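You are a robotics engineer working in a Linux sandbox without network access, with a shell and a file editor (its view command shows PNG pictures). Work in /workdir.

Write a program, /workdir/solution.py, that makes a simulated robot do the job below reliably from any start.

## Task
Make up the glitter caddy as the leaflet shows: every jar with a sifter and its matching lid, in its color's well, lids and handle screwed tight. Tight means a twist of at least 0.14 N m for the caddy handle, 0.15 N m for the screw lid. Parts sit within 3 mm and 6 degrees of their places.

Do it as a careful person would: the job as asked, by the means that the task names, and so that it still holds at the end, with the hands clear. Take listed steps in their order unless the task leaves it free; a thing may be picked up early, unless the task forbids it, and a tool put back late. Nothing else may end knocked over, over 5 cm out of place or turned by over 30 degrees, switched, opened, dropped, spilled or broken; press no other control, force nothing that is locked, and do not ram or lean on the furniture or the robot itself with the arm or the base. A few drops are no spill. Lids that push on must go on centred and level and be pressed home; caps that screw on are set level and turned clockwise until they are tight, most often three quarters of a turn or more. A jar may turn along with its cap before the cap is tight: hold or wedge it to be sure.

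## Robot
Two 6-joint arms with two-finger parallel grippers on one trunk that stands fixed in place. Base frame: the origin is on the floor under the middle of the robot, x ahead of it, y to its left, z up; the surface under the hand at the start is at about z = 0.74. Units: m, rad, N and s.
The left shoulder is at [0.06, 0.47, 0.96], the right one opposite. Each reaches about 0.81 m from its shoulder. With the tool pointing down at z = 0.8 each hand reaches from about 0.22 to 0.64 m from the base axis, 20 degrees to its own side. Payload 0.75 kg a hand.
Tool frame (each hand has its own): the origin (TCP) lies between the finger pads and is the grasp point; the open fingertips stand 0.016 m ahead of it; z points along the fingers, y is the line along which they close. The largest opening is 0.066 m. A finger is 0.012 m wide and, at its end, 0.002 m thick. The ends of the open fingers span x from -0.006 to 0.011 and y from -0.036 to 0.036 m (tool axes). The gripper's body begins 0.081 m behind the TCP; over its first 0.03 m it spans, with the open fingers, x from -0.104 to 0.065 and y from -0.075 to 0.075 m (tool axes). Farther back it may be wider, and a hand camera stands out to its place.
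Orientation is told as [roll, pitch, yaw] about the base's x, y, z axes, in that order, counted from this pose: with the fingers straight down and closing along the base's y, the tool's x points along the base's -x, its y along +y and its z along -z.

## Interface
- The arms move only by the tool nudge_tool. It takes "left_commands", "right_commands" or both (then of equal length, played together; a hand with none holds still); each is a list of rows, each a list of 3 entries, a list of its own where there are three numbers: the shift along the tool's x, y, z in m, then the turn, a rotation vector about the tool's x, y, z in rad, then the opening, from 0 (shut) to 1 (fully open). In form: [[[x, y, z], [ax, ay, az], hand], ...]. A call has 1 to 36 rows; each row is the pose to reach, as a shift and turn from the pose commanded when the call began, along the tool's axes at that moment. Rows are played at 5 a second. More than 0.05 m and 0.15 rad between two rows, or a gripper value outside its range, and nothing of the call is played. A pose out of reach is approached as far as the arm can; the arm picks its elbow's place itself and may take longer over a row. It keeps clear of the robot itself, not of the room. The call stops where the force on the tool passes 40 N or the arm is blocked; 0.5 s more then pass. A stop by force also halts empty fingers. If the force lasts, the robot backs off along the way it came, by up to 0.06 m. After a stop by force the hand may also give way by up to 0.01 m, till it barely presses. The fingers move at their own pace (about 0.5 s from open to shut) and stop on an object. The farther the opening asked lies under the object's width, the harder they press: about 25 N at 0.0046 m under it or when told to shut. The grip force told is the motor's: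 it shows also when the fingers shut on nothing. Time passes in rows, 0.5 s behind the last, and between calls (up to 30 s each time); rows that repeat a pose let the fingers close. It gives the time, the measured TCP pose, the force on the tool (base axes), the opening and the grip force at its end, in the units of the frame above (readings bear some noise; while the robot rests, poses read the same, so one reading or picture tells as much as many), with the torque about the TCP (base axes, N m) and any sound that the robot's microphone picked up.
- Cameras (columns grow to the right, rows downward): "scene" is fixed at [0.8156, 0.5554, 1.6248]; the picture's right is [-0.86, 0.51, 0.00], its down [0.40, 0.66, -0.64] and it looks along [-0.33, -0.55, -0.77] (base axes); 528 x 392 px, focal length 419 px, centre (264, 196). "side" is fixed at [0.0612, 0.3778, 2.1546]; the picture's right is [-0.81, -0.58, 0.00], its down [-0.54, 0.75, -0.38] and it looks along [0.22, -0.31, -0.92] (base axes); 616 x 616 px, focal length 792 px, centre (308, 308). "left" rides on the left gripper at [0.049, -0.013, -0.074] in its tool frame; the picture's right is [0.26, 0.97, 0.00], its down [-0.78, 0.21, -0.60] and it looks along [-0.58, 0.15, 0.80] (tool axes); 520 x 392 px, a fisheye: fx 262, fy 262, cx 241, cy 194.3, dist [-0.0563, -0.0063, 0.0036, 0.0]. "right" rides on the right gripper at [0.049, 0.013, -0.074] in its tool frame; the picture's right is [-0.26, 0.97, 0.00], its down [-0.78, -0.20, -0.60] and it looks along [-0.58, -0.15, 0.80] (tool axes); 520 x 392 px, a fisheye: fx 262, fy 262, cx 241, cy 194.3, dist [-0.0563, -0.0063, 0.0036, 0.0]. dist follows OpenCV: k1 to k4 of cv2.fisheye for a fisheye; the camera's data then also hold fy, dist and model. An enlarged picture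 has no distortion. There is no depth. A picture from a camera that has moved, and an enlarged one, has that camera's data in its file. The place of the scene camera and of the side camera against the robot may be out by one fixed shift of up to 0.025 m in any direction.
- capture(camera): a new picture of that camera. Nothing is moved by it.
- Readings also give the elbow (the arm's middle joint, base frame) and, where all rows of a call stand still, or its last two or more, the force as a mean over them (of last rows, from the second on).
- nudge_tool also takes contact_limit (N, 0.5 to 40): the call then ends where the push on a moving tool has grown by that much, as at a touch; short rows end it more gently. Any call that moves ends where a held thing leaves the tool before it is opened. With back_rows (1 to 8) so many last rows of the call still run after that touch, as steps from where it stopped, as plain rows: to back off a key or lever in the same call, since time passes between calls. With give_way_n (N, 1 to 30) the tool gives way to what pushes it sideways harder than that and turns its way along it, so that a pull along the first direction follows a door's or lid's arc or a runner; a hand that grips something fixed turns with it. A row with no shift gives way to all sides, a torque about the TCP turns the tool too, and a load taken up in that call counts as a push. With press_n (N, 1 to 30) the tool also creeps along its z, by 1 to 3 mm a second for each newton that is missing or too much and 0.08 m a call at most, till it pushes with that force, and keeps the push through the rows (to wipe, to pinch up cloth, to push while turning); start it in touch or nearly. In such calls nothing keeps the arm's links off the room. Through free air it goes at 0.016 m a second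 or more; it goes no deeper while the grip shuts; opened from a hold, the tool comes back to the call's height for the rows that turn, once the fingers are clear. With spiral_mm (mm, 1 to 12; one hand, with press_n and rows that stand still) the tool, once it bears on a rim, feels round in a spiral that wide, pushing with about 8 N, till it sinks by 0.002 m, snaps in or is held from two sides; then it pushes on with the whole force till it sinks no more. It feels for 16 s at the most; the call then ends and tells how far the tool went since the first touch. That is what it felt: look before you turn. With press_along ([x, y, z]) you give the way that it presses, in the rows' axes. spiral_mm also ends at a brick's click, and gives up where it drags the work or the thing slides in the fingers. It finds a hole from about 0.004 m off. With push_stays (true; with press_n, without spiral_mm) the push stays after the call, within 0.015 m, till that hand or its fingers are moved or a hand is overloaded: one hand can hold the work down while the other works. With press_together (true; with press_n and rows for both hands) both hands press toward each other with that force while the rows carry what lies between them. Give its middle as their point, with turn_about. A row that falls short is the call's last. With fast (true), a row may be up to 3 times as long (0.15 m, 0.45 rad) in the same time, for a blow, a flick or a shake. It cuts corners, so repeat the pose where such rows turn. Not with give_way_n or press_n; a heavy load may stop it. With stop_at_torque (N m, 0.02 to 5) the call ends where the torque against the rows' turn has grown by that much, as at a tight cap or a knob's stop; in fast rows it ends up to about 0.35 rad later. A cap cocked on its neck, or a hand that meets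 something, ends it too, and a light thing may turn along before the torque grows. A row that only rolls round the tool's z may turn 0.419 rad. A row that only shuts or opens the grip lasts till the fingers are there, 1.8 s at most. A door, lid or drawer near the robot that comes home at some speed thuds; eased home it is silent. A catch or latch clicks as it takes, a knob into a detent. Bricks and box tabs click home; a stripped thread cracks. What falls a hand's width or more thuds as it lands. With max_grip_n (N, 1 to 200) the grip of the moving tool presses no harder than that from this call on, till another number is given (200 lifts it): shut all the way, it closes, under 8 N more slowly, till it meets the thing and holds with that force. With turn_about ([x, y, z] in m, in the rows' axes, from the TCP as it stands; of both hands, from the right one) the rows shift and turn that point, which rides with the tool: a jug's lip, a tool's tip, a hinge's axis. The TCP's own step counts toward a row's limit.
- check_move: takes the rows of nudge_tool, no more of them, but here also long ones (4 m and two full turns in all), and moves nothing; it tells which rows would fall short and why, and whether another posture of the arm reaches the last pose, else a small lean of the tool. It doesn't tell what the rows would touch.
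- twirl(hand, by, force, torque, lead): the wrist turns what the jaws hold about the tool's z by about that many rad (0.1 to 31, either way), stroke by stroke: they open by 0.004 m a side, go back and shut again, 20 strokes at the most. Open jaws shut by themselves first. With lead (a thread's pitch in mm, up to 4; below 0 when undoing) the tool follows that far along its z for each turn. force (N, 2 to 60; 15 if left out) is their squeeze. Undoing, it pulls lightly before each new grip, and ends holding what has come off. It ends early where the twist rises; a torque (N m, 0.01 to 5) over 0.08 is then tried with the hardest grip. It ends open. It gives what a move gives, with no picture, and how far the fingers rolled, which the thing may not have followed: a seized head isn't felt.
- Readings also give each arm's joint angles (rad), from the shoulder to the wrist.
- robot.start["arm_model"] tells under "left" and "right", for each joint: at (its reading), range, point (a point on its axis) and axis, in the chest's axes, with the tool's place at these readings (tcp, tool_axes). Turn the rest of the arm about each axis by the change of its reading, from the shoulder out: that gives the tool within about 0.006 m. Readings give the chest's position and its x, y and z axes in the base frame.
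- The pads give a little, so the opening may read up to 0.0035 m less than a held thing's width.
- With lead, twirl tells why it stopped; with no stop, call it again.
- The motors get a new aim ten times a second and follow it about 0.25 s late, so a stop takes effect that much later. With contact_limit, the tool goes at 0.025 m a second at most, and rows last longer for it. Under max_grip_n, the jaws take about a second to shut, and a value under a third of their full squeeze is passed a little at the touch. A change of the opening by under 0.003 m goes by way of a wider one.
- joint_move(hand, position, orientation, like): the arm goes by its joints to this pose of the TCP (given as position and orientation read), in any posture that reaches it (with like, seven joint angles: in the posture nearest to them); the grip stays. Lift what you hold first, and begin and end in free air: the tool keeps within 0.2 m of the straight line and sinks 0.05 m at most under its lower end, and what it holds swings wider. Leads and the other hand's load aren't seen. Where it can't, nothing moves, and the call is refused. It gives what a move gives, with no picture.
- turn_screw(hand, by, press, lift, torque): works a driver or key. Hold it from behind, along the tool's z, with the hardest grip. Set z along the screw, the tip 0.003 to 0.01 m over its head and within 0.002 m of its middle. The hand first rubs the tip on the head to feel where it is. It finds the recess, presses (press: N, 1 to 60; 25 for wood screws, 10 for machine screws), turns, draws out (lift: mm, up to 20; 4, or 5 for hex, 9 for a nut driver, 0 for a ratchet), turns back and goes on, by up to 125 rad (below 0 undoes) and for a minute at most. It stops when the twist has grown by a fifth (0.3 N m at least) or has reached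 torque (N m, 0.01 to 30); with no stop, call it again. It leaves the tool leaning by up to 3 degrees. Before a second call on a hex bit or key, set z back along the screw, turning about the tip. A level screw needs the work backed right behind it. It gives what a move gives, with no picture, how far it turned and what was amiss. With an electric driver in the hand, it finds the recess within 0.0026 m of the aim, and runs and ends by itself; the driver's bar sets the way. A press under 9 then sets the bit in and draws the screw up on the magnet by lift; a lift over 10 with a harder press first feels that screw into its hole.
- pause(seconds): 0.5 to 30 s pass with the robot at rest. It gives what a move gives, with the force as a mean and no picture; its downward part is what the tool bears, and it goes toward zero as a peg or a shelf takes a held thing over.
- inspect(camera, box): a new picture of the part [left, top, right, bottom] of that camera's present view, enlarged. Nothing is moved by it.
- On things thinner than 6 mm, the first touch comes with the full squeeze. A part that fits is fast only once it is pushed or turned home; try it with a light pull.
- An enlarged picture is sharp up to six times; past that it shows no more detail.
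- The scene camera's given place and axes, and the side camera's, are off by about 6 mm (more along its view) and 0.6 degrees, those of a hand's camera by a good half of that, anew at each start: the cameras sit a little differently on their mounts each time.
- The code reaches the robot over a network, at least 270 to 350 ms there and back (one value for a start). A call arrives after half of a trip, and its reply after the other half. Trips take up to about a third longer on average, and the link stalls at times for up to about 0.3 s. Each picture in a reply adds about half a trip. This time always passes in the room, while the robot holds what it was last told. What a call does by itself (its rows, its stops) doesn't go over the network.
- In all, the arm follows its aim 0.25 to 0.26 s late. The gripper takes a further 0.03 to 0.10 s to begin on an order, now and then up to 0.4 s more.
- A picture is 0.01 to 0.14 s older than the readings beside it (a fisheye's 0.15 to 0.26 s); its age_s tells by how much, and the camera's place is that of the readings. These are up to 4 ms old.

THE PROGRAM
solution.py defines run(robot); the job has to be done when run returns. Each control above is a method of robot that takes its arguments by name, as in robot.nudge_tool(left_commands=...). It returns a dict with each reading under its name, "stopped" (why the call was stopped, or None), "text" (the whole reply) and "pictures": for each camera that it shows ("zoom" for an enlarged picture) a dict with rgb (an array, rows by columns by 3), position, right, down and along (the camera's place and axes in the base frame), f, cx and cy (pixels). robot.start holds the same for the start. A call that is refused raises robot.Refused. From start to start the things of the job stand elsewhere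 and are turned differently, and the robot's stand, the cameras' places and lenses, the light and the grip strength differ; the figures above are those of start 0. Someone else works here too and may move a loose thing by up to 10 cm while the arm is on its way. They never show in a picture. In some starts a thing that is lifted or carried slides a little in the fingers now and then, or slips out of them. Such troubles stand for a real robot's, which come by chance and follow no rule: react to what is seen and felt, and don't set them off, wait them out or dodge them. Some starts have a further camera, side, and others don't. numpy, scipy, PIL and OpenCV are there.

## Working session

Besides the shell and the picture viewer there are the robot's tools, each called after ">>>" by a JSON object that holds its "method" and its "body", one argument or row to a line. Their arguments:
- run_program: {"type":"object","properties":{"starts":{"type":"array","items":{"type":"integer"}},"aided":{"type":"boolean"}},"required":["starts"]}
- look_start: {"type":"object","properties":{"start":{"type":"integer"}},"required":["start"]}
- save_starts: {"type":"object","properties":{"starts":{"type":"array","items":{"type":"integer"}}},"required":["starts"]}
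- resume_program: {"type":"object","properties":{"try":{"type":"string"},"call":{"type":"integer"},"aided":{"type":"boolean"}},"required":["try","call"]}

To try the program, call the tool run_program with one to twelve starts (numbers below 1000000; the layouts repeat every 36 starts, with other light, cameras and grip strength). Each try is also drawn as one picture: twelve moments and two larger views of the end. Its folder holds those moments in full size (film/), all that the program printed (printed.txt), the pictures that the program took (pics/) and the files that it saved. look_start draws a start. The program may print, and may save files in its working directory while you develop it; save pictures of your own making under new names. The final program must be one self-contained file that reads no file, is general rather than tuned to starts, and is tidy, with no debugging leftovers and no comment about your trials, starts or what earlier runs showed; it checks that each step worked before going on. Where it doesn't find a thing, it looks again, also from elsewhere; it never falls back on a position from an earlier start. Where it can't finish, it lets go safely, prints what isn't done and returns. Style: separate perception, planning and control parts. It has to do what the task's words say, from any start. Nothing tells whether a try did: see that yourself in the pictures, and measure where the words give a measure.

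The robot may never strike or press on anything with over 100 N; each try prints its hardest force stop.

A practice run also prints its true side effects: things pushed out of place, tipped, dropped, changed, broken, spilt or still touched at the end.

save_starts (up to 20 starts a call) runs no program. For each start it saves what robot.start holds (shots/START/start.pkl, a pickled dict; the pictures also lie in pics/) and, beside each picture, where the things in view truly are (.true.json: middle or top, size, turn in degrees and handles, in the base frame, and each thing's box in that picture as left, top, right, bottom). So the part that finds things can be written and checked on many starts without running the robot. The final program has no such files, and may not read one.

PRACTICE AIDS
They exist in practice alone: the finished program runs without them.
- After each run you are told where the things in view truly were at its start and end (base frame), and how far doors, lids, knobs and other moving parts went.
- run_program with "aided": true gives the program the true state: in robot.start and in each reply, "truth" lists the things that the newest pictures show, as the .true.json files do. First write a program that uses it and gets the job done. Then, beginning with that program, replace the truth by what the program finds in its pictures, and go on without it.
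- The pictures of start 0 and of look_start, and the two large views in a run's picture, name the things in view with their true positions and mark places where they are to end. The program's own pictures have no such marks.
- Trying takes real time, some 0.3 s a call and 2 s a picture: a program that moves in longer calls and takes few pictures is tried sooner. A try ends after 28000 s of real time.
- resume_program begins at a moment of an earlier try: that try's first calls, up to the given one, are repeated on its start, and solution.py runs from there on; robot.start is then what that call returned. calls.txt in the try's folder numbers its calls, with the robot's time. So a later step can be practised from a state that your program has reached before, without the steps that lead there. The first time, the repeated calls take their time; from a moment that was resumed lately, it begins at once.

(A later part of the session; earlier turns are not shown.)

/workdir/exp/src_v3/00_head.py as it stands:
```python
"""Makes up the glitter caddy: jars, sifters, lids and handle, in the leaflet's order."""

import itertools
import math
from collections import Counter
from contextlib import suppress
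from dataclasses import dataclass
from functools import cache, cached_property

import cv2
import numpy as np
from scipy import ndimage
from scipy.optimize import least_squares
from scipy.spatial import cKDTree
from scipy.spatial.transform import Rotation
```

```bash
cd /workdir && wc -l src/*.py && cat build.sh && cat tools/spy.py
```

```text
   17 src/00_head.py
  107 src/10_geometry.py
   89 src/20_parts.py
   26 src/22_gripper.py
  103 src/30_view.py
  206 src/32_fit.py
  119 src/36_table.py
   17 src/37_caddy.py
  215 src/38_locate.py
   93 src/44_calibration.py
   85 src/50_chain.py
  277 src/60_plan.py
  206 src/70_arm.py
  141 src/75_scout.py
  244 src/80_work.py
   70 src/90_job.py
 2015 total
#!/bin/sh
cd /workdir; cat src/*.py > solution.py; [ "$1" = final ] || cat tools/spy.py >> solution.py; python -m py_compile solution.py


# ---------------- development wrapper (not part of the solution) ----------------
import builtins, pickle, time, traceback
np.set_printoptions(precision=1, suppress=True, linewidth=200)
_log = open('log.txt', 'w'); _events = []; _moves = []
def log(*a): builtins.print(*a, file=_log, flush=True)
def _ps(P): return 'None' if P is None else '%s ax%s' % (np.round(P.p * 1000, 1), np.round(np.degrees(np.arcsin(np.clip(P.z[:2], -1, 1))), 1) if abs(P.z[2]) > .8 else np.round(P.z * 10, 1))
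class Spy:
    def __init__(s, robot): s.rb = robot; s.start = robot.start; s.Refused = robot.Refused; s.truth = robot.start.get('truth'); s.n = 0; s.t = 0
    def __getattr__(s, name):
        def f(**k):
            s.n += 1
            try: r = getattr(s.rb, name)(**k)
            except s.Refused as e: log(' #%d REFUSED' % s.n, name, e); raise
            if r.get('truth'): s.truth = r['truth']
            h = k.get('hand') or ('left' if 'left_commands' in k else 'right' if 'right_commands' in k else None)
            o = {a[:5]: round(b, 2) for a, b in k.items() if a not in ('left_commands', 'right_commands', 'position', 'orientation', 'like', 'hand', 'camera', 'box')}
            if h and h + '_position' in r:
                s.t = r['time_s']
                ex = [l[:150] for l in r['text'].split('\n') if not l.startswith(('left_', 'right_', 'chest', 'time_s', 'left joints', 'right joints', 'stopped', 'stops so far'))]
                a = _job.hands.arms[h]; m = a.chain.inverse(Pose(Rotation.from_euler('xyz', r[h + '_orientation']).as_matrix() @ TOOL_DOWN, r[h + '_position']))
                _moves.append((s.n, h, name, len(k.get(h + '_commands', [])), a.motors, a.command, m, bool(o), a.load and a.load.shape.name, [f.name for f in traceback.extract_stack() if f.name != 'g'][-7:-3]))
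                log('  #%d' % s.n, name[:5], h[0], len(k.get(h + '_commands', [])), o or '', 't%.0f' % r['time_s'], np.round(a.chain.forward(m + a.eye.offsets).p * 1000, 1), 'q6 %.2f' % m[5], 'F', np.round(r[h + '_wrist_force']).astype(int), 'Tz %.2f' % r[h + '_ft_torque'][2], 'gap %.1f/%.0f' % (r[h + '_finger_gap'] * 1000, r[h + '_finger_force']), (r['stopped'] or '')[:130], ex or '')
            return r
        return f
def _true(shape, p):
    if not _spy.truth or p is None: return ''
    c = [t for t in _spy.truth if shape in t['name']]
    if not c: return ''
    t = min(c, key=lambda t: norm(_G[0] @ np.array(t['centre']) - p))
    if shape == 'lid' and norm(_G[0] @ np.array(t['centre']) - p) > .04: return ''
    return 'TRUE d%s tilt %s yaw %s' % (np.round((_G[0] @ np.array(t['centre']) - p) * 1000, 1), t['tilt'], t['yaw'])
def _true_caddy():
    b = [t for t in _spy.truth if 'base' in t['name']][0]; R0 = rotation([0, 0, np.radians(b['yaw'] + 90)]); return Pose(R0, np.array(b['centre']) + [0, 0, .005] - .0059 * R0[:, 0])
_G = [Pose()]
def _wrap(owner, name, before=None, after=None):
    f = owner[name] if isinstance(owner, dict) else getattr(owner, name)
    def g(*a, **k):
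        if before: before(*a, **k)
        r = f(*a, **k)
        if after: after(r, *a, **k)
        return r
    if isinstance(owner, dict): owner[name] = g
    else: setattr(owner, name, g)
def _raw(P): return None if P is None else (P.R, P.p)
def _zoomed(v, arm, *a):
    W = _job.world
    _events.append(dict(n=_spy.n, who=[f.name for f in traceback.extract_stack() if f.name not in ('g', '_zoomed')][-3:], cam=_raw(v.pose), cast=v.cast, tool=_raw(arm.pose), side=arm.side, motors=v.motors, load=W.parts.index(arm.load) if arm.load else None, hold=_raw(arm.hold), caddy=_raw(W.caddy), parts=[(_raw(p.pose), p.placed, p.well) for p in W.parts], truth=_spy.truth, G=_raw(_G[0]), gap=arm.gap))
    log('  #%d zoom' % _spy.n, _events[-1]['who'][-2:])
def _calibrated(r, eyes, S):
    log('CAL', _ps(r[0]), 'misses', np.array(r[1]) * 1000, *[e.errors * np.r_[[57.3] * 6, [1000] * 3, [57.3] * 3] for e in eyes])
def _stock(r, s, views):
    W = _job.world
    if _spy.truth:
        A, B = [], []
        for p in W.loose:
            c = [np.array(t['centre']) for t in _spy.truth if p.shape.name in t['name'] and norm(t['centre'] - p.pose.p) < .02]
            if c and p.shape is not HANDLE: A.append(c[0]); B.append(p.pose.p)
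        if len(A) > 5:
            A, B = np.array(A), np.array(B); a, b = A - A.mean(0), B - B.mean(0)
            R = rotation(UP * math.atan2(np.sum(np.cross(a, b)[:, 2]), np.sum(a[:, :2] * b[:, :2]))); _G[0] = Pose(R, level(B.mean(0) - R @ A.mean(0)))
    for p in W.parts:
        if not p.placed: log('STOCK', p.paint, p.shape.name, _ps(p.pose), _true(p.shape.name, p.pose and p.pose.p))
    pickle.dump(dict(clutter=np.float16(W.clutter), margin=np.float16(W.mat.margin), openness=np.float16(W.mat.openness)), open('map%d.pkl' % _spy.n, 'wb'))
_last = [None]
def _near(r, *a): _last[0] = r
def _sup(): return 'sup %.2f vis %.2f' % (_last[0].support, _last[0].visible)
_wrap(Arm, 'zoom', after=_zoomed)
_wrap(globals(), 'calibrate', after=_calibrated)
_wrap(globals(), 'fit_near', after=_near)
_wrap(Scout, '_take_stock', after=_stock)
_wrap(Scout, 'look_round', after=lambda r, s, a, p, *k: [log('ROUND', q.paint, q.shape.name, _ps(q.pose), _true(q.shape.name, q.pose and q.pose.p)) for q in s.world.parts if not q.placed and (not q.pose or q.last_spot is not None and norm(q.pose.p - p) < .25)])
_wrap(Scout, 'spot', after=lambda r, s, a, p: log(' spot', _sup(), _ps(p.pose), _true(p.shape.name, p.pose and p.pose.p)))
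_wrap(Scout, 'check_hold', after=lambda r, s, a, *v: log(' hold', _sup(), 'grip pt', np.round(a.hold @ (UP * a.load.shape.grip) * 1000, 1), 'ax', np.degrees([math.atan2(-a.hold.z[0], -a.hold.z[2]), a.hold.z[1]]), _ps(a.load.pose), _true(a.load.shape.name, a.load.pose.p)))
_wrap(World, 'move_caddy', before=lambda w, P: log(' caddy', _sup() if _last[0] else '', 'step', w.caddy.step_to(P)[[0, 1, 2, 5]] * [1e3, 1e3, 1e3, 57.3], 'TRUE d%s' % (P.step_to(_G[0] @ _true_caddy())[[0, 1, 2, 5]] * [1e3, 1e3, 1e3, 57.3]) if _spy.truth else ''))
_wrap(Scout, 'centre', after=lambda r, s, v, p, *w: log(' centre', p.shape.name, _sup(), 'off seat', (p.pose.p - s.world.seat(p).p) * 1000, _true(p.shape.name, p.pose.p)))
_wrap(Scout, 'measure', after=lambda r, s, v, p: log(' measure', p.shape.name, _sup(), _ps(s.world.seat(p).inverse() @ p.pose), _true(p.shape.name, p.pose.p)))
_wrap(Arm, 'line_up', after=lambda r, a, P, way, tol, point=PAD: log(' lined', (a.pose @ point - P @ point) * 1000))
_wrap(Planner, 'transfer', after=lambda T, s, p, *k: T and log('PICK t%.0f' % _spy.t, p.paint, p, _ps(p.pose), T.grasp.side, 'cost %.1f/%.1f slant %.0f gap %.0f' % (T.grasp.cost, T.cost, np.degrees(T.grasp.slant), T.grasp.gap * 1000), 'seat' if T.seats else _ps(T.goal)))
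_wrap(globals(), 'fit_loose', after=lambda r, p, v, *a: log('  # loose', p.paint, p.shape.name, '%.2f vis %.1f' % (r.support, r.visible), _ps(r.pose)))
_wrap(Handler, 'insert', after=lambda r, h, a: log(' inserted', (a.load.pose.p - h.world.seat(a.load).p) * 1000, _true(a.load.shape.name, a.load.pose.p)))
_wrap(Handler, 'drag_caddy', before=lambda h, s: log('DRAG', s * 1000))
_setbacks = []
def _sb(s, *a): Exception.__init__(s, *a); _setbacks.append(a[0]); log('SETBACK #%d' % _spy.n, *a, _sup() if _last[0] else '')
Setback.__init__ = _sb
def _made(r, j, robot):
    global _job; _job = j
_wrap(Job, '__init__', after=_made)
_run = run
def run(robot):
    global _spy; _spy = Spy(robot); t = time.process_time()
    try: _run(_spy)
    except Exception: log(traceback.format_exc()); builtins.print(traceback.format_exc()[-500:])
    pickle.dump(_events, open('events.pkl', 'wb')); pickle.dump(_moves, open('moves.pkl', 'wb'))
    builtins.print('done %d/16, calls %d, pictures %d, cpu %.0f s, setbacks %d' % (sum(p.done for p in _job.world.parts), _spy.n, len(_events), time.process_time() - t, len(_setbacks)))
```

```bash
cd /workdir && cat src/00_head.py src/10_geometry.py src/20_parts.py src/22_gripper.py src/30_view.py src/32_fit.py
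```

```text
"""Makes up the glitter caddy: jars, sifters, lids and handle, in the leaflet's order."""

import copy
import itertools
import math
from collections import Counter
from contextlib import suppress
from dataclasses import dataclass
from functools import cache, cached_property

import cv2
import numpy as np
from scipy import ndimage
from scipy.optimize import least_squares
from scipy.spatial import cKDTree
from scipy.spatial.transform import Rotation

# ======================================================================
# Geometry
# ======================================================================

UP = np.array([0.0, 0.0, 1.0])
TOOL_DOWN = np.diag([-1.0, 1.0, -1.0])


def norm(v):
    return float(np.linalg.norm(v))


def unit(v):
    v = np.asarray(v, float)
    return v / np.maximum(np.linalg.norm(v, axis=-1, keepdims=True), 1e-12)


def angle_between(a, b):
    return math.acos(min(1.0, max(-1.0, float(unit(a) @ unit(b)))))


def heading(angle):
    """Level unit vector(s) at this angle from the x axis."""
    return np.stack([np.cos(angle), np.sin(angle), np.zeros_like(angle, float)], -1)


def circle(count):
    return heading(np.arange(count) * 2 * math.pi / count)


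def level(v):
    return np.asarray(v) * [1.0, 1.0, 0.0]


def leaning(tilt, direction):
    return math.cos(tilt) * UP + math.sin(tilt) * unit(direction)


def bearing(v):
    return math.atan2(v[1], v[0])


def rotation(vector):
    return cv2.Rodrigues(np.asarray(vector, float))[0]


def rotation_vector(matrix):
    return Rotation.from_matrix(matrix).as_rotvec()


def rotation_onto(a, b):
    """The smallest rotation that turns direction a into direction b."""
    axis = np.cross(a, b)
    if norm(axis) < 1e-9:
        axis = np.cross(a, [0.6, 0.8, 0.0])
    return rotation(unit(axis) * angle_between(a, b))


class Pose:
    """A rigid transform with rotation R and position p."""

    def __init__(self, R=None, p=(0.0, 0.0, 0.0)):
        self.R = np.eye(3) if R is None else np.asarray(R, float)
        self.p = np.array(p, float)

    @classmethod
    def along(cls, axis, p):
        return cls(rotation_onto(UP, unit(axis)), p)

    @property
    def z(self):
        return self.R[:, 2]

    def __matmul__(self, other):
        if isinstance(other, Pose):
            return Pose(self.R @ other.R, self.R @ other.p + self.p)
        return np.asarray(other, float) @ self.R.T + self.p

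    def inverse(self):
        return Pose(self.R.T, -self.R.T @ self.p)

    def shifted(self, shift):
        return Pose(self.R, self.p + shift)

    def raised(self, height):
        return self.shifted(UP * height)

    def stepped(self, step):
        """This pose after a shift and a turn (six numbers) in its own axes."""
        return self @ Pose(rotation(step[3:]), step[:3])

    def step_to(self, other):
        relative = self.inverse() @ other
        return np.r_[relative.p, rotation_vector(relative.R)]

    def toward(self, other, share):
        return self.stepped(self.step_to(other) * share)

    def turned_about(self, point, R):
        return Pose(R @ self.R, point + R @ (self.p - point))


def tool_axes(yaw, pitch=0.0):
    """Fingers down, facing along yaw, with their tips swung that way by pitch."""
    return rotation([0, 0, yaw]) @ rotation([0, -pitch, 0]) @ TOOL_DOWN


# ======================================================================
# The parts
# ======================================================================

COLOURS = ("pink", "gold", "green", "blue", "purple")  # anticlockwise round the caddy

WELL_CIRCLE = 0.062
RING_RADIUS = 0.0315
CADDY_HEIGHT = 0.022
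CADDY_RADIUS = 0.100


def well_centre(colour):
    """Middle of a well's mouth in the caddy's frame, whose origin is at the stud's root."""
    return WELL_CIRCLE * heading(2 * math.pi * COLOURS.index(colour) / 5)


class Shape:
    """A solid of revolution about z with its origin at half height, given in millimetres.

    body is its outer profile, paint that of what shows its colour and marks are further
    visible circles, all as (radius, height over the foot). Most of its colour is seen at
    the height bulk, the pads take it at the height grip, and in its place its middle
    stands at the height seat over the origin of what carries it."""

    def __init__(self, name, body, paint=None, marks=(), bulk=0, grip=0, seat=0):
        self.name = name
        self.length = body[-1][1] / 1000
        self.body, self.paint, self.marks = (np.reshape(profile, (-1, 2)) / 1000 - [0, self.length / 2]
                                             for profile in (body, paint or body, marks))
        self.radius = self.body[:, 0].max()
        self.bulk, self.grip = bulk / 1000 - self.length / 2, grip / 1000 - self.length / 2
        self.seat = seat / 1000

    def depth(self, axis):
        """How far its lowest point lies under its middle."""
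        return float(np.max(self.body @ [norm(axis[:2]), -axis[2]]))

    @cache
    def skin(self, spacing):
        """Points all over its surface."""
        profile = np.r_[[[0, -self.length / 2]], self.body, [[0, self.length / 2]]]
        section = np.concatenate([np.linspace(a, b, 2 + int(norm(b - a) / spacing))[1:] for a, b in zip(profile, profile[1:])])
        return np.concatenate([radius * circle(1 + int(2 * math.pi * radius / spacing)) + height * UP for radius, height in section])


JAR = Shape("jar", [(22.5, 0), (22.5, 41), (18, 44), (18, 56)],
            paint=[(20.8, 2.7), (20.8, 40.5), (15.8, 44.2), (15.8, 47.1)],
            marks=[(22.2, 0), (22.5, 20), (22.5, 36), (18.6, 44.6), (15.9, 56)], bulk=24, grip=31, seat=12)
SIFTER = Shape("sifter", [(14.5, 0), (14.5, 5.5), (18, 5.6), (18, 15.4)], marks=[(1.6, 15.7)], bulk=13, grip=13, seat=30)
LID = Shape("lid", [(23, 0), (23, 22)], paint=[(22.6, 0), (22.6, 21.5)], bulk=16, grip=13, seat=29)
HANDLE = Shape("handle", [(10, 0), (10, 11), (6.8, 27), (6.8, 79.5), (16.7, 91.5), (16.7, 104), (8, 112)],
               bulk=98, grip=98, seat=56)
STUD = Shape("stud", [(4, 0), (4, 12)], grip=11.5)
PETAL = Shape("petal", [(38, 0), (38, 22)])


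@dataclass(eq=False)
class Part:
    shape: Shape
    paint: str
    well: str = None  # the colour of the well that it belongs to
    pose: Pose = None  # None while it has to be looked for
    placed: bool = False
    done: bool = False
    last_spot: np.ndarray = None

    def __str__(self):
        return f"{self.shape.name} for the {self.well} well" if self.well else self.shape.name

    @property
    def spot(self):
        return self.pose @ (UP * self.shape.bulk)

    @property
    def ends(self):
        return self.pose @ np.outer([-0.5, 0.5], UP * self.shape.length)

    @property
    def cloud(self):
        return self.pose @ self.shape.skin(0.002)

    def lose(self):
        self.last_spot, self.pose, self.placed, self.done = self.spot, None, False, False

    def edges(self, eye):
        return shape_edges(self.shape, self.paint, eye)


# ======================================================================
# The gripper
# ======================================================================

FULL_GAP = 0.066
PAD = np.array([0.0, 0.0, 0.009])  # where the pads' ends bear, in the tool's frame


def finger_skins(gap):
    """Points on each of the two fingers, in the tool's frame."""
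    z = np.array([16.5, 10, 3, -5, -14, -24, -38, -55])
    back, front, thickness = (np.interp(-z, [-16.5, 38, 55], sizes) for sizes in ([-5, -22, -26], [7, 24, 27], [2.5, 22, 22]))
    return np.array([np.concatenate([np.c_[x, side * (gap * 500 + depth * thickness), z]
                                     for x in (back, (back + front) / 2, front) for depth in (0, 1)]) for side in (-1, 1)]) / 1000


@cache
def gripper_points(gap):
    """Points on the gripper's skin, with a margin round its body."""
    rail = itertools.product((-25, 0, 25), range(-80, 81, 16), (-74, -105))
    camera = itertools.product((40, 70), (-25, 0, 25), (-64, -90))
    housing = itertools.product((-115, -95, -75, -55, -35), (-36, -12, 12, 36), (-99, -150))
    wrist = itertools.product((-35, 35), (-35, 0, 35), (-150, -200))
    return np.concatenate([*finger_skins(gap), np.array([*rail, *camera, *housing, *wrist]) / 1000])


# ======================================================================
# Perception: pictures
# ======================================================================

MAT_CHROMA = np.array([-0.08, -0.05], np.float32)

PAINT_RULES = {
    "pink": lambda a, b: a - np.abs(b),
    "gold": lambda a, b: b - 2.4 * np.abs(a) - 0.04,
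    "green": lambda a, b: -a - 2.0 * np.maximum(-b, 0) - 0.5 * np.maximum(b, 0) - 0.05,
    "blue": lambda a, b: -0.55 * a - 0.83 * b - np.abs(0.83 * a - 0.55 * b) - 0.08,
    "purple": lambda a, b: 0.6 * a - 0.8 * b - np.abs(0.8 * a + 0.6 * b),
    "brown": lambda a, b: 2.0 * np.minimum(a - 0.5 * b, b - 0.4 * a),
    "white": lambda a, b: 0.3 - 3.0 * np.maximum(np.hypot(a - 0.025, (b - 2 * a) / 2), 0.03),
}


def chroma(levels):
    """Red against green and yellow against blue; shadows hardly change them."""
    red, green, blue = np.moveaxis(levels, -1, 0)
    return red - green, (red + green) / 2 - blue


def paint_strength(name, levels):
    return np.clip(PAINT_RULES[name](*chroma(levels)), 0, 0.45)


class View:
    """A picture together with its lens and the pose of its camera."""

    def __init__(self, picture):
        self.rgb = np.asarray(picture["rgb"], np.uint8)
        self.height, self.width = self.rgb.shape[:2]
        self.f = float(picture["f"])
        self.centre = np.array([picture["cx"], picture["cy"]]) - 0.5
        fisheye = picture.get("model") == "fisheye"
        self.bend = np.r_[np.asarray(picture["dist"], float)[::-1], 1.0] if fisheye else None
        axes = np.column_stack([picture[k] for k in ("right", "down", "along")])
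        self.pose = Pose(Rotation.from_matrix(axes).as_matrix(), picture["position"])
        self.cast = np.zeros(2)
        self.fingers = ()  # their skins

    def recast(self, cast):
        """A copy with this colour cast, without what has been worked out from the picture so far."""
        view = copy.copy(self)
        for name in ("levels", "ground", "blind"):
            vars(view).pop(name, None)
        view.cast = cast
        return view

    def project(self, points):
        local = (np.asarray(points, float) - self.pose.p) @ self.pose.R
        across, depth = local[..., :2], local[..., 2:]
        if self.bend is None:
            return self.centre + self.f * across / np.maximum(depth, 1e-4)
        radius = np.maximum(np.linalg.norm(across, axis=-1, keepdims=True), 1e-9)
        angle = np.arctan2(radius, depth)
        return self.centre + self.f * angle * np.polyval(self.bend, angle**2) * across / radius

    def scale(self, point):
        """Pixels to a metre at this point."""
        sight = point - self.pose.p
        return self.f / (norm(sight) if self.bend is not None else max(sight @ self.pose.z, 0.01))

    def shows(self, pixels, margin=0.0):
        limit = np.array([self.width - 1, self.height - 1]) - margin
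        return np.all((pixels >= margin) & (pixels <= limit), axis=-1)

    def shows_clearly(self, pixels):
        return self.shows(pixels, 3) & (self.sample(self.blind, pixels) == 0)

    @staticmethod
    def sample(image, pixels):
        grid = np.clip(pixels, -1e4, 1e4).astype(np.float32)
        values = cv2.remap(image, grid.reshape(-1, *grid.shape[-2:]), None, cv2.INTER_LINEAR,
                           borderMode=cv2.BORDER_REPLICATE)
        return values.reshape(grid.shape[:-1] + image.shape[2:])

    @cached_property
    def levels(self):
        """Logarithms of the colours, without the camera's cast."""
        smooth = cv2.GaussianBlur(np.float32(self.rgb), (0, 0), 0.7 if self.bend is not None else 1.0)
        return np.log(smooth + 8) - np.float32([self.cast[0] / 2, -self.cast[0] / 2, -self.cast[1]])

    @cached_property
    def ground(self):
        """Where the picture shows the mat, and where bare wood."""
        a, b = (cv2.blur(channel, (3, 3)) for channel in chroma(self.levels))
        return (np.uint8((np.abs(a + 0.08) < 0.05) & (np.abs(b - 2 * a - 0.11) < 0.07)),
                np.uint8((np.abs(a - 0.2) < 0.11) & (np.abs(b - 2 * a - 0.05) < 0.09)))

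    @cached_property
    def blind(self):
        """Where the black fingers or the rim of the lens hide the room."""
        colours = cv2.blur(self.rgb, (3, 3))
        dark = (colours.max(axis=2) < 48) & (np.ptp(colours, axis=2) < 14)
        dark = cv2.morphologyEx(dark.astype(np.uint8), cv2.MORPH_OPEN, np.ones((5, 5), np.uint8))
        for skin in self.fingers:
            ahead = skin[unit(skin - self.pose.p) @ self.pose.z > 0.1]
            cv2.fillConvexPoly(dark, cv2.convexHull(np.int32(self.project(ahead))), 1)
        return cv2.dilate(dark, np.ones((5, 5), np.uint8))


# ======================================================================
# Perception: fitting the outline of a known shape to pictures
# ======================================================================

SPACING = 0.0015  # between the points of an edge


@dataclass
class Edge:
    """A run of points on a model's edge, each with the way out across it; paint is what ends there, if anything."""
    points: np.ndarray
    across: np.ndarray
    paint: str = None

    def clear_of(self, eye, shape, pose):
        """The part of this edge that a shape at this pose doesn't hide."""
        local = pose.inverse()
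        keep = ~hidden_and_backed(shape, local @ eye, local @ self.points, 0.0005)[0]
        return Edge(self.points[keep], self.across[keep], self.paint)


def hidden_and_backed(shape, eye, points, margin):
    """Whether the shape lies before each point, and whether it lies behind it."""
    heights = np.r_[shape.paint[:, 1], np.arange(shape.paint[0, 1], shape.paint[-1, 1], 0.004)]
    sight = points - eye
    shares = (heights - eye[2]) / np.where(np.abs(sight[:, 2:]) < 1e-6, 1e-6, sight[:, 2:])
    radii = np.hypot(eye[0] + shares * sight[:, :1], eye[1] + shares * sight[:, 1:2])
    through = radii < np.interp(heights, *shape.paint.T[::-1]) + margin
    return np.any(through & (shares < 1), axis=1), np.any(through & (shares >= 1), axis=1)


def ways_across(points, tangents, outward, eye):
    """Square to an edge and to the line of sight; the shorter, the more the edge is foreshortened."""
    across = np.cross(tangents, unit(points - eye))
    return across * np.where(np.sum(across * outward, axis=1, keepdims=True) < 0, -1, 1)


def ring_edges(eye):
    """The outer edges of the caddy's five painted rings."""
    radial = circle(64)
    rings = {colour: well_centre(colour) + RING_RADIUS * radial for colour in COLOURS}
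    return [Edge(ring, unit(ways_across(ring, np.cross(UP, radial), radial, eye)), colour) for colour, ring in rings.items()]


def shape_edges(shape, paint, eye):
    """The silhouette, creases and marks of a shape as seen from a point in its own frame."""
    faces = np.r_[[[0.0, -1.0]], unit(np.diff(shape.paint, axis=0))[:, ::-1] * [1, -1], [[0.0, 1.0]]]
    runs = []  # rows of point, tangent, outward direction and whether the surface turns away there

    def ring(radius, height):
        radial = circle(max(32, int(2 * math.pi * radius / SPACING)))
        return radial, radius * radial + height * UP, radial[:, [1, 0, 2]] * [-1, 1, 0]

    for k, (radius, height) in enumerate(shape.paint):
        radial, points, tangents = ring(radius, height)
        normals = faces[k:k + 2, :1, None] * radial + faces[k:k + 2, 1:, None] * UP
        facing = (np.sum(normals * (eye - points), axis=2) > 0).sum(axis=0)
        keep = (facing == 1) | ((facing == 2) & (faces[k] @ faces[k + 1] < 0.6))
        runs.append(np.c_[points, tangents, normals.sum(axis=0), facing == 1][keep])
    for low, high, (out, up) in zip(shape.paint, shape.paint[1:], faces[1:]):
        cosine = (low[0] - up / out * (eye[2] - low[1])) / max(norm(eye[:2]), 1e-6)
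        section = np.linspace(low, high, int(norm(high - low) / SPACING) + 2)[1:-1]
        for side in (-1, 1) if abs(cosine) < 1 else ():
            plane = np.array([heading(bearing(eye) + side * math.acos(cosine)), UP])
            runs.append(np.c_[section @ plane, np.tile(np.r_[unit(high - low) @ plane, [out, up] @ plane, 1], (len(section), 1))])
    for radius, height in shape.marks:
        radial, points, tangents = ring(radius, height)
        runs.append(np.c_[points, tangents, radial, np.zeros(len(points))])

    table = np.concatenate(runs)
    points, across = table[:, :3], ways_across(*np.hsplit(table[:, :9], 3), eye)
    hidden, backed = hidden_and_backed(shape, eye, points, -0.0002)
    seen, rim = ~hidden, (table[:, 9] > 0) & ~backed
    rank = np.where(rim, -1, np.repeat(np.arange(len(runs)), [len(run) for run in runs]))
    pairs = cKDTree(unit(points - eye) * norm(eye)).query_pairs(0.6 * SPACING, output_type="ndarray")
    first, second = np.r_[pairs, pairs[:, ::-1]].T
    seen[second[seen[first] & (rank[first] < rank[second])]] = False  # edges that coincide count once
    seen &= np.diff(np.floor(np.cumsum(np.linalg.norm(across, axis=1))), prepend=0) > 0
    return [Edge(points[chosen], unit(across[chosen]), name) for chosen, name in ((seen & rim, paint), (seen & ~rim, None))]


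def edges_in(views, edges_from, pose):
    return [(view, edge) for view in views for edge in edges_from(pose.inverse() @ view.pose.p) if len(edge.points) > 3]


def contrast(change):
    """The size of a change of levels, in which colour counts for more than brightness."""
    return np.sqrt(np.square(change @ np.float32(np.eye(3) - 0.7 / 3)) @ np.ones(3, np.float32))


def borne_out(drop):
    """What an edge is worth, by how much of its paint ends at it."""
    return 0.4 + 0.6 * np.clip(drop / 0.07, 0, 1)


def likeness(view, edge, turns, shifts, gap):
    """For many poses at once: how much more than by chance the picture changes across an edge."""
    sides = np.concatenate([edge.points - gap * edge.across, edge.points + gap * edge.across])
    pixels = view.project(sides @ turns.transpose(0, 2, 1) + shifts[:, None])
    inner, outer = np.split(view.sample(view.levels, pixels), 2, axis=1)
    change = contrast(cv2.blur(inner - outer, (7, 1)))
    response = change / (change + 0.08)
    if edge.paint:
        response *= borne_out(cv2.blur(paint_strength(edge.paint, inner) - paint_strength(edge.paint, outer), (3, 1)))
    seen = view.shows_clearly(pixels[:, len(edge.points):])
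    return np.sum((response - 0.3) * seen, axis=1) * (1.0 if edge.paint else 0.6)


def search(views, edges_from, start, steps, gap, count):
    """The likeliest few of the poses that the steps (shifts and turns in base axes) lead to, with their scores."""
    turns, shifts = Rotation.from_rotvec(steps[:, 3:]).as_matrix() @ start.R, start.p + steps[:, :3]
    scores, found = np.zeros(len(steps)), []
    for view, edge in edges_in(views, edges_from, start):
        for chunk in np.array_split(np.arange(len(steps)), 1 + len(steps) // 200) if edge.paint or gap < SPACING else ():
            scores[chunk] += likeness(view, edge, turns[chunk], shifts[chunk], gap)
    while len(found) < count and np.isfinite(scores.max()):
        best = scores.argmax()
        found.append((scores[best], Pose(turns[best], shifts[best])))
        scores[np.linalg.norm((steps - steps[best]) * [1, 1, 1, 0.02, 0.02, 0.02], axis=1) < 3.5 * gap] = -np.inf
    return found


def lattice(*axes):
    """All sums of multiples of steps, from (step, least multiple, greatest multiple)."""
    multiples = itertools.product(*(range(least, greatest + 1) for _, least, greatest in axes))
    return np.array(list(multiples)) @ np.array([step for step, _, _ in axes])


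def around(across, height=0.0, stride=0.002, yaw=0.0):
    """Steps that cover shifts, and turns about the vertical, of up to these sizes."""
    strides = stride * np.array([1, 1, 1, 1, 1, 20])
    counts = np.rint(np.array([across, across, height, 0, 0, yaw]) / strides).astype(int)
    return lattice(*((step, -count, count) for step, count in zip(np.diag(strides), counts)))


class Evidence:
    """For each point of an edge: how much a picture looks like it at each distance across it."""

    STEPS, SPARE = 20, 12

    def __init__(self, view, edge, pose, reach):
        points, across = pose @ edge.points, edge.across @ pose.R.T
        pixels, stride = view.project(points), reach / self.STEPS
        offsets = np.arange(-self.STEPS - self.SPARE, self.STEPS + self.SPARE + 1)[:, None]
        levels = view.sample(view.levels, pixels[:, None] + offsets * (view.project(points + stride * across) - pixels)[:, None])

        blur = max(0.8, 1 / (stride * view.scale(pose.p)))
        change = 2.5 * blur * contrast(np.gradient(cv2.GaussianBlur(levels, (0, 0), sigmaX=blur, sigmaY=1.5), axis=1))
        response = change / (ndimage.maximum_filter1d(change, 1 + 2 * int(3 * blur), axis=1) + 0.04)
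        if edge.paint:
            width = int(np.clip(0.002 / stride, 2, self.SPARE))
            drop = ndimage.correlate1d(paint_strength(edge.paint, levels), np.r_[np.ones(width), 0, -np.ones(width)] / width, axis=1)
            response *= borne_out(drop)
        else:
            response = np.maximum(response - response.mean(axis=1, keepdims=True), 0)
        self.response = response[:, self.SPARE:-self.SPARE]
        self.levers = np.c_[across, np.cross(points - pose.p, across)]
        self.painted = np.full(len(points), bool(edge.paint))
        self.seen = view.shows(pixels, 3) & view.shows_clearly(view.project(points + 0.002 * across))


@dataclass
class Fit:
    pose: Pose
    support: float  # how well its visible edges lie on those of the pictures, 0 to about 1
    visible: float  # how many whole silhouettes the pictures show of it
    length: float = 0.0  # of these silhouettes

    @property
    def worth(self):
        return (self.support - 0.2) * math.sqrt(self.length)


def fit_edges(views, edges_from, start, spread, reaches):
    """Moves a pose till its model's edges lie on those of the pictures.

    The rows of spread are the shifts and turns (base axes) by which the pose may be off."""
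    spread = np.asarray(spread, float)
    pose, moved = start, np.zeros(len(spread))
    offsets = np.linspace(-1, 1, 2 * Evidence.STEPS + 1, dtype=np.float32)
    for reach in reaches:
        found = [Evidence(view, edge, pose, reach) for view, edge in edges_in(views, edges_from, pose)]
        if sum(np.sum(item.seen & item.painted) for item in found) < 15:
            return Fit(pose, 0.0, 0.0)
        levers, response, painted, seen = (np.concatenate([getattr(item, key) for item in found])
                                           for key in ("levers", "response", "painted", "seen"))
        visible = len(views) * seen[painted].mean()
        gains, response, painted = levers[seen] @ spread.T / reach, response[seen], painted[seen]
        step = np.zeros(len(spread))
        for width in (0.45, 0.45, 0.3, 0.3, 0.2, 0.2, 0.15, 0.15):
            misses = offsets - np.float32(gains @ step)[:, None]
            near = response * np.exp(-0.5 * np.minimum((misses / np.float32(width)) ** 2, 50))
            pulls = near * response**2
            weighted = gains.T * near.max(axis=1) ** 2 * 30 / (painted.sum() * width**2)
            step = step + np.linalg.solve(weighted @ gains + np.eye(len(step)),
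                                          weighted @ (np.sum(pulls * misses, axis=1) / (pulls.sum(axis=1) + 1e-6)) - moved - step)
        moved = moved + step
        pose = Pose(rotation(moved @ spread[:, 3:]) @ start.R, start.p + moved @ spread[:, :3])
    return Fit(pose, float(np.sum(near.max(axis=1) - 0.17 * ~painted) / painted.sum()), visible, SPACING * painted.sum())


def freedom(across, height, tilt=0.0, yaw=0.0):
    sizes = np.array([across, across, height, tilt, tilt, yaw])
    return np.diag(sizes)[sizes > 0]
```

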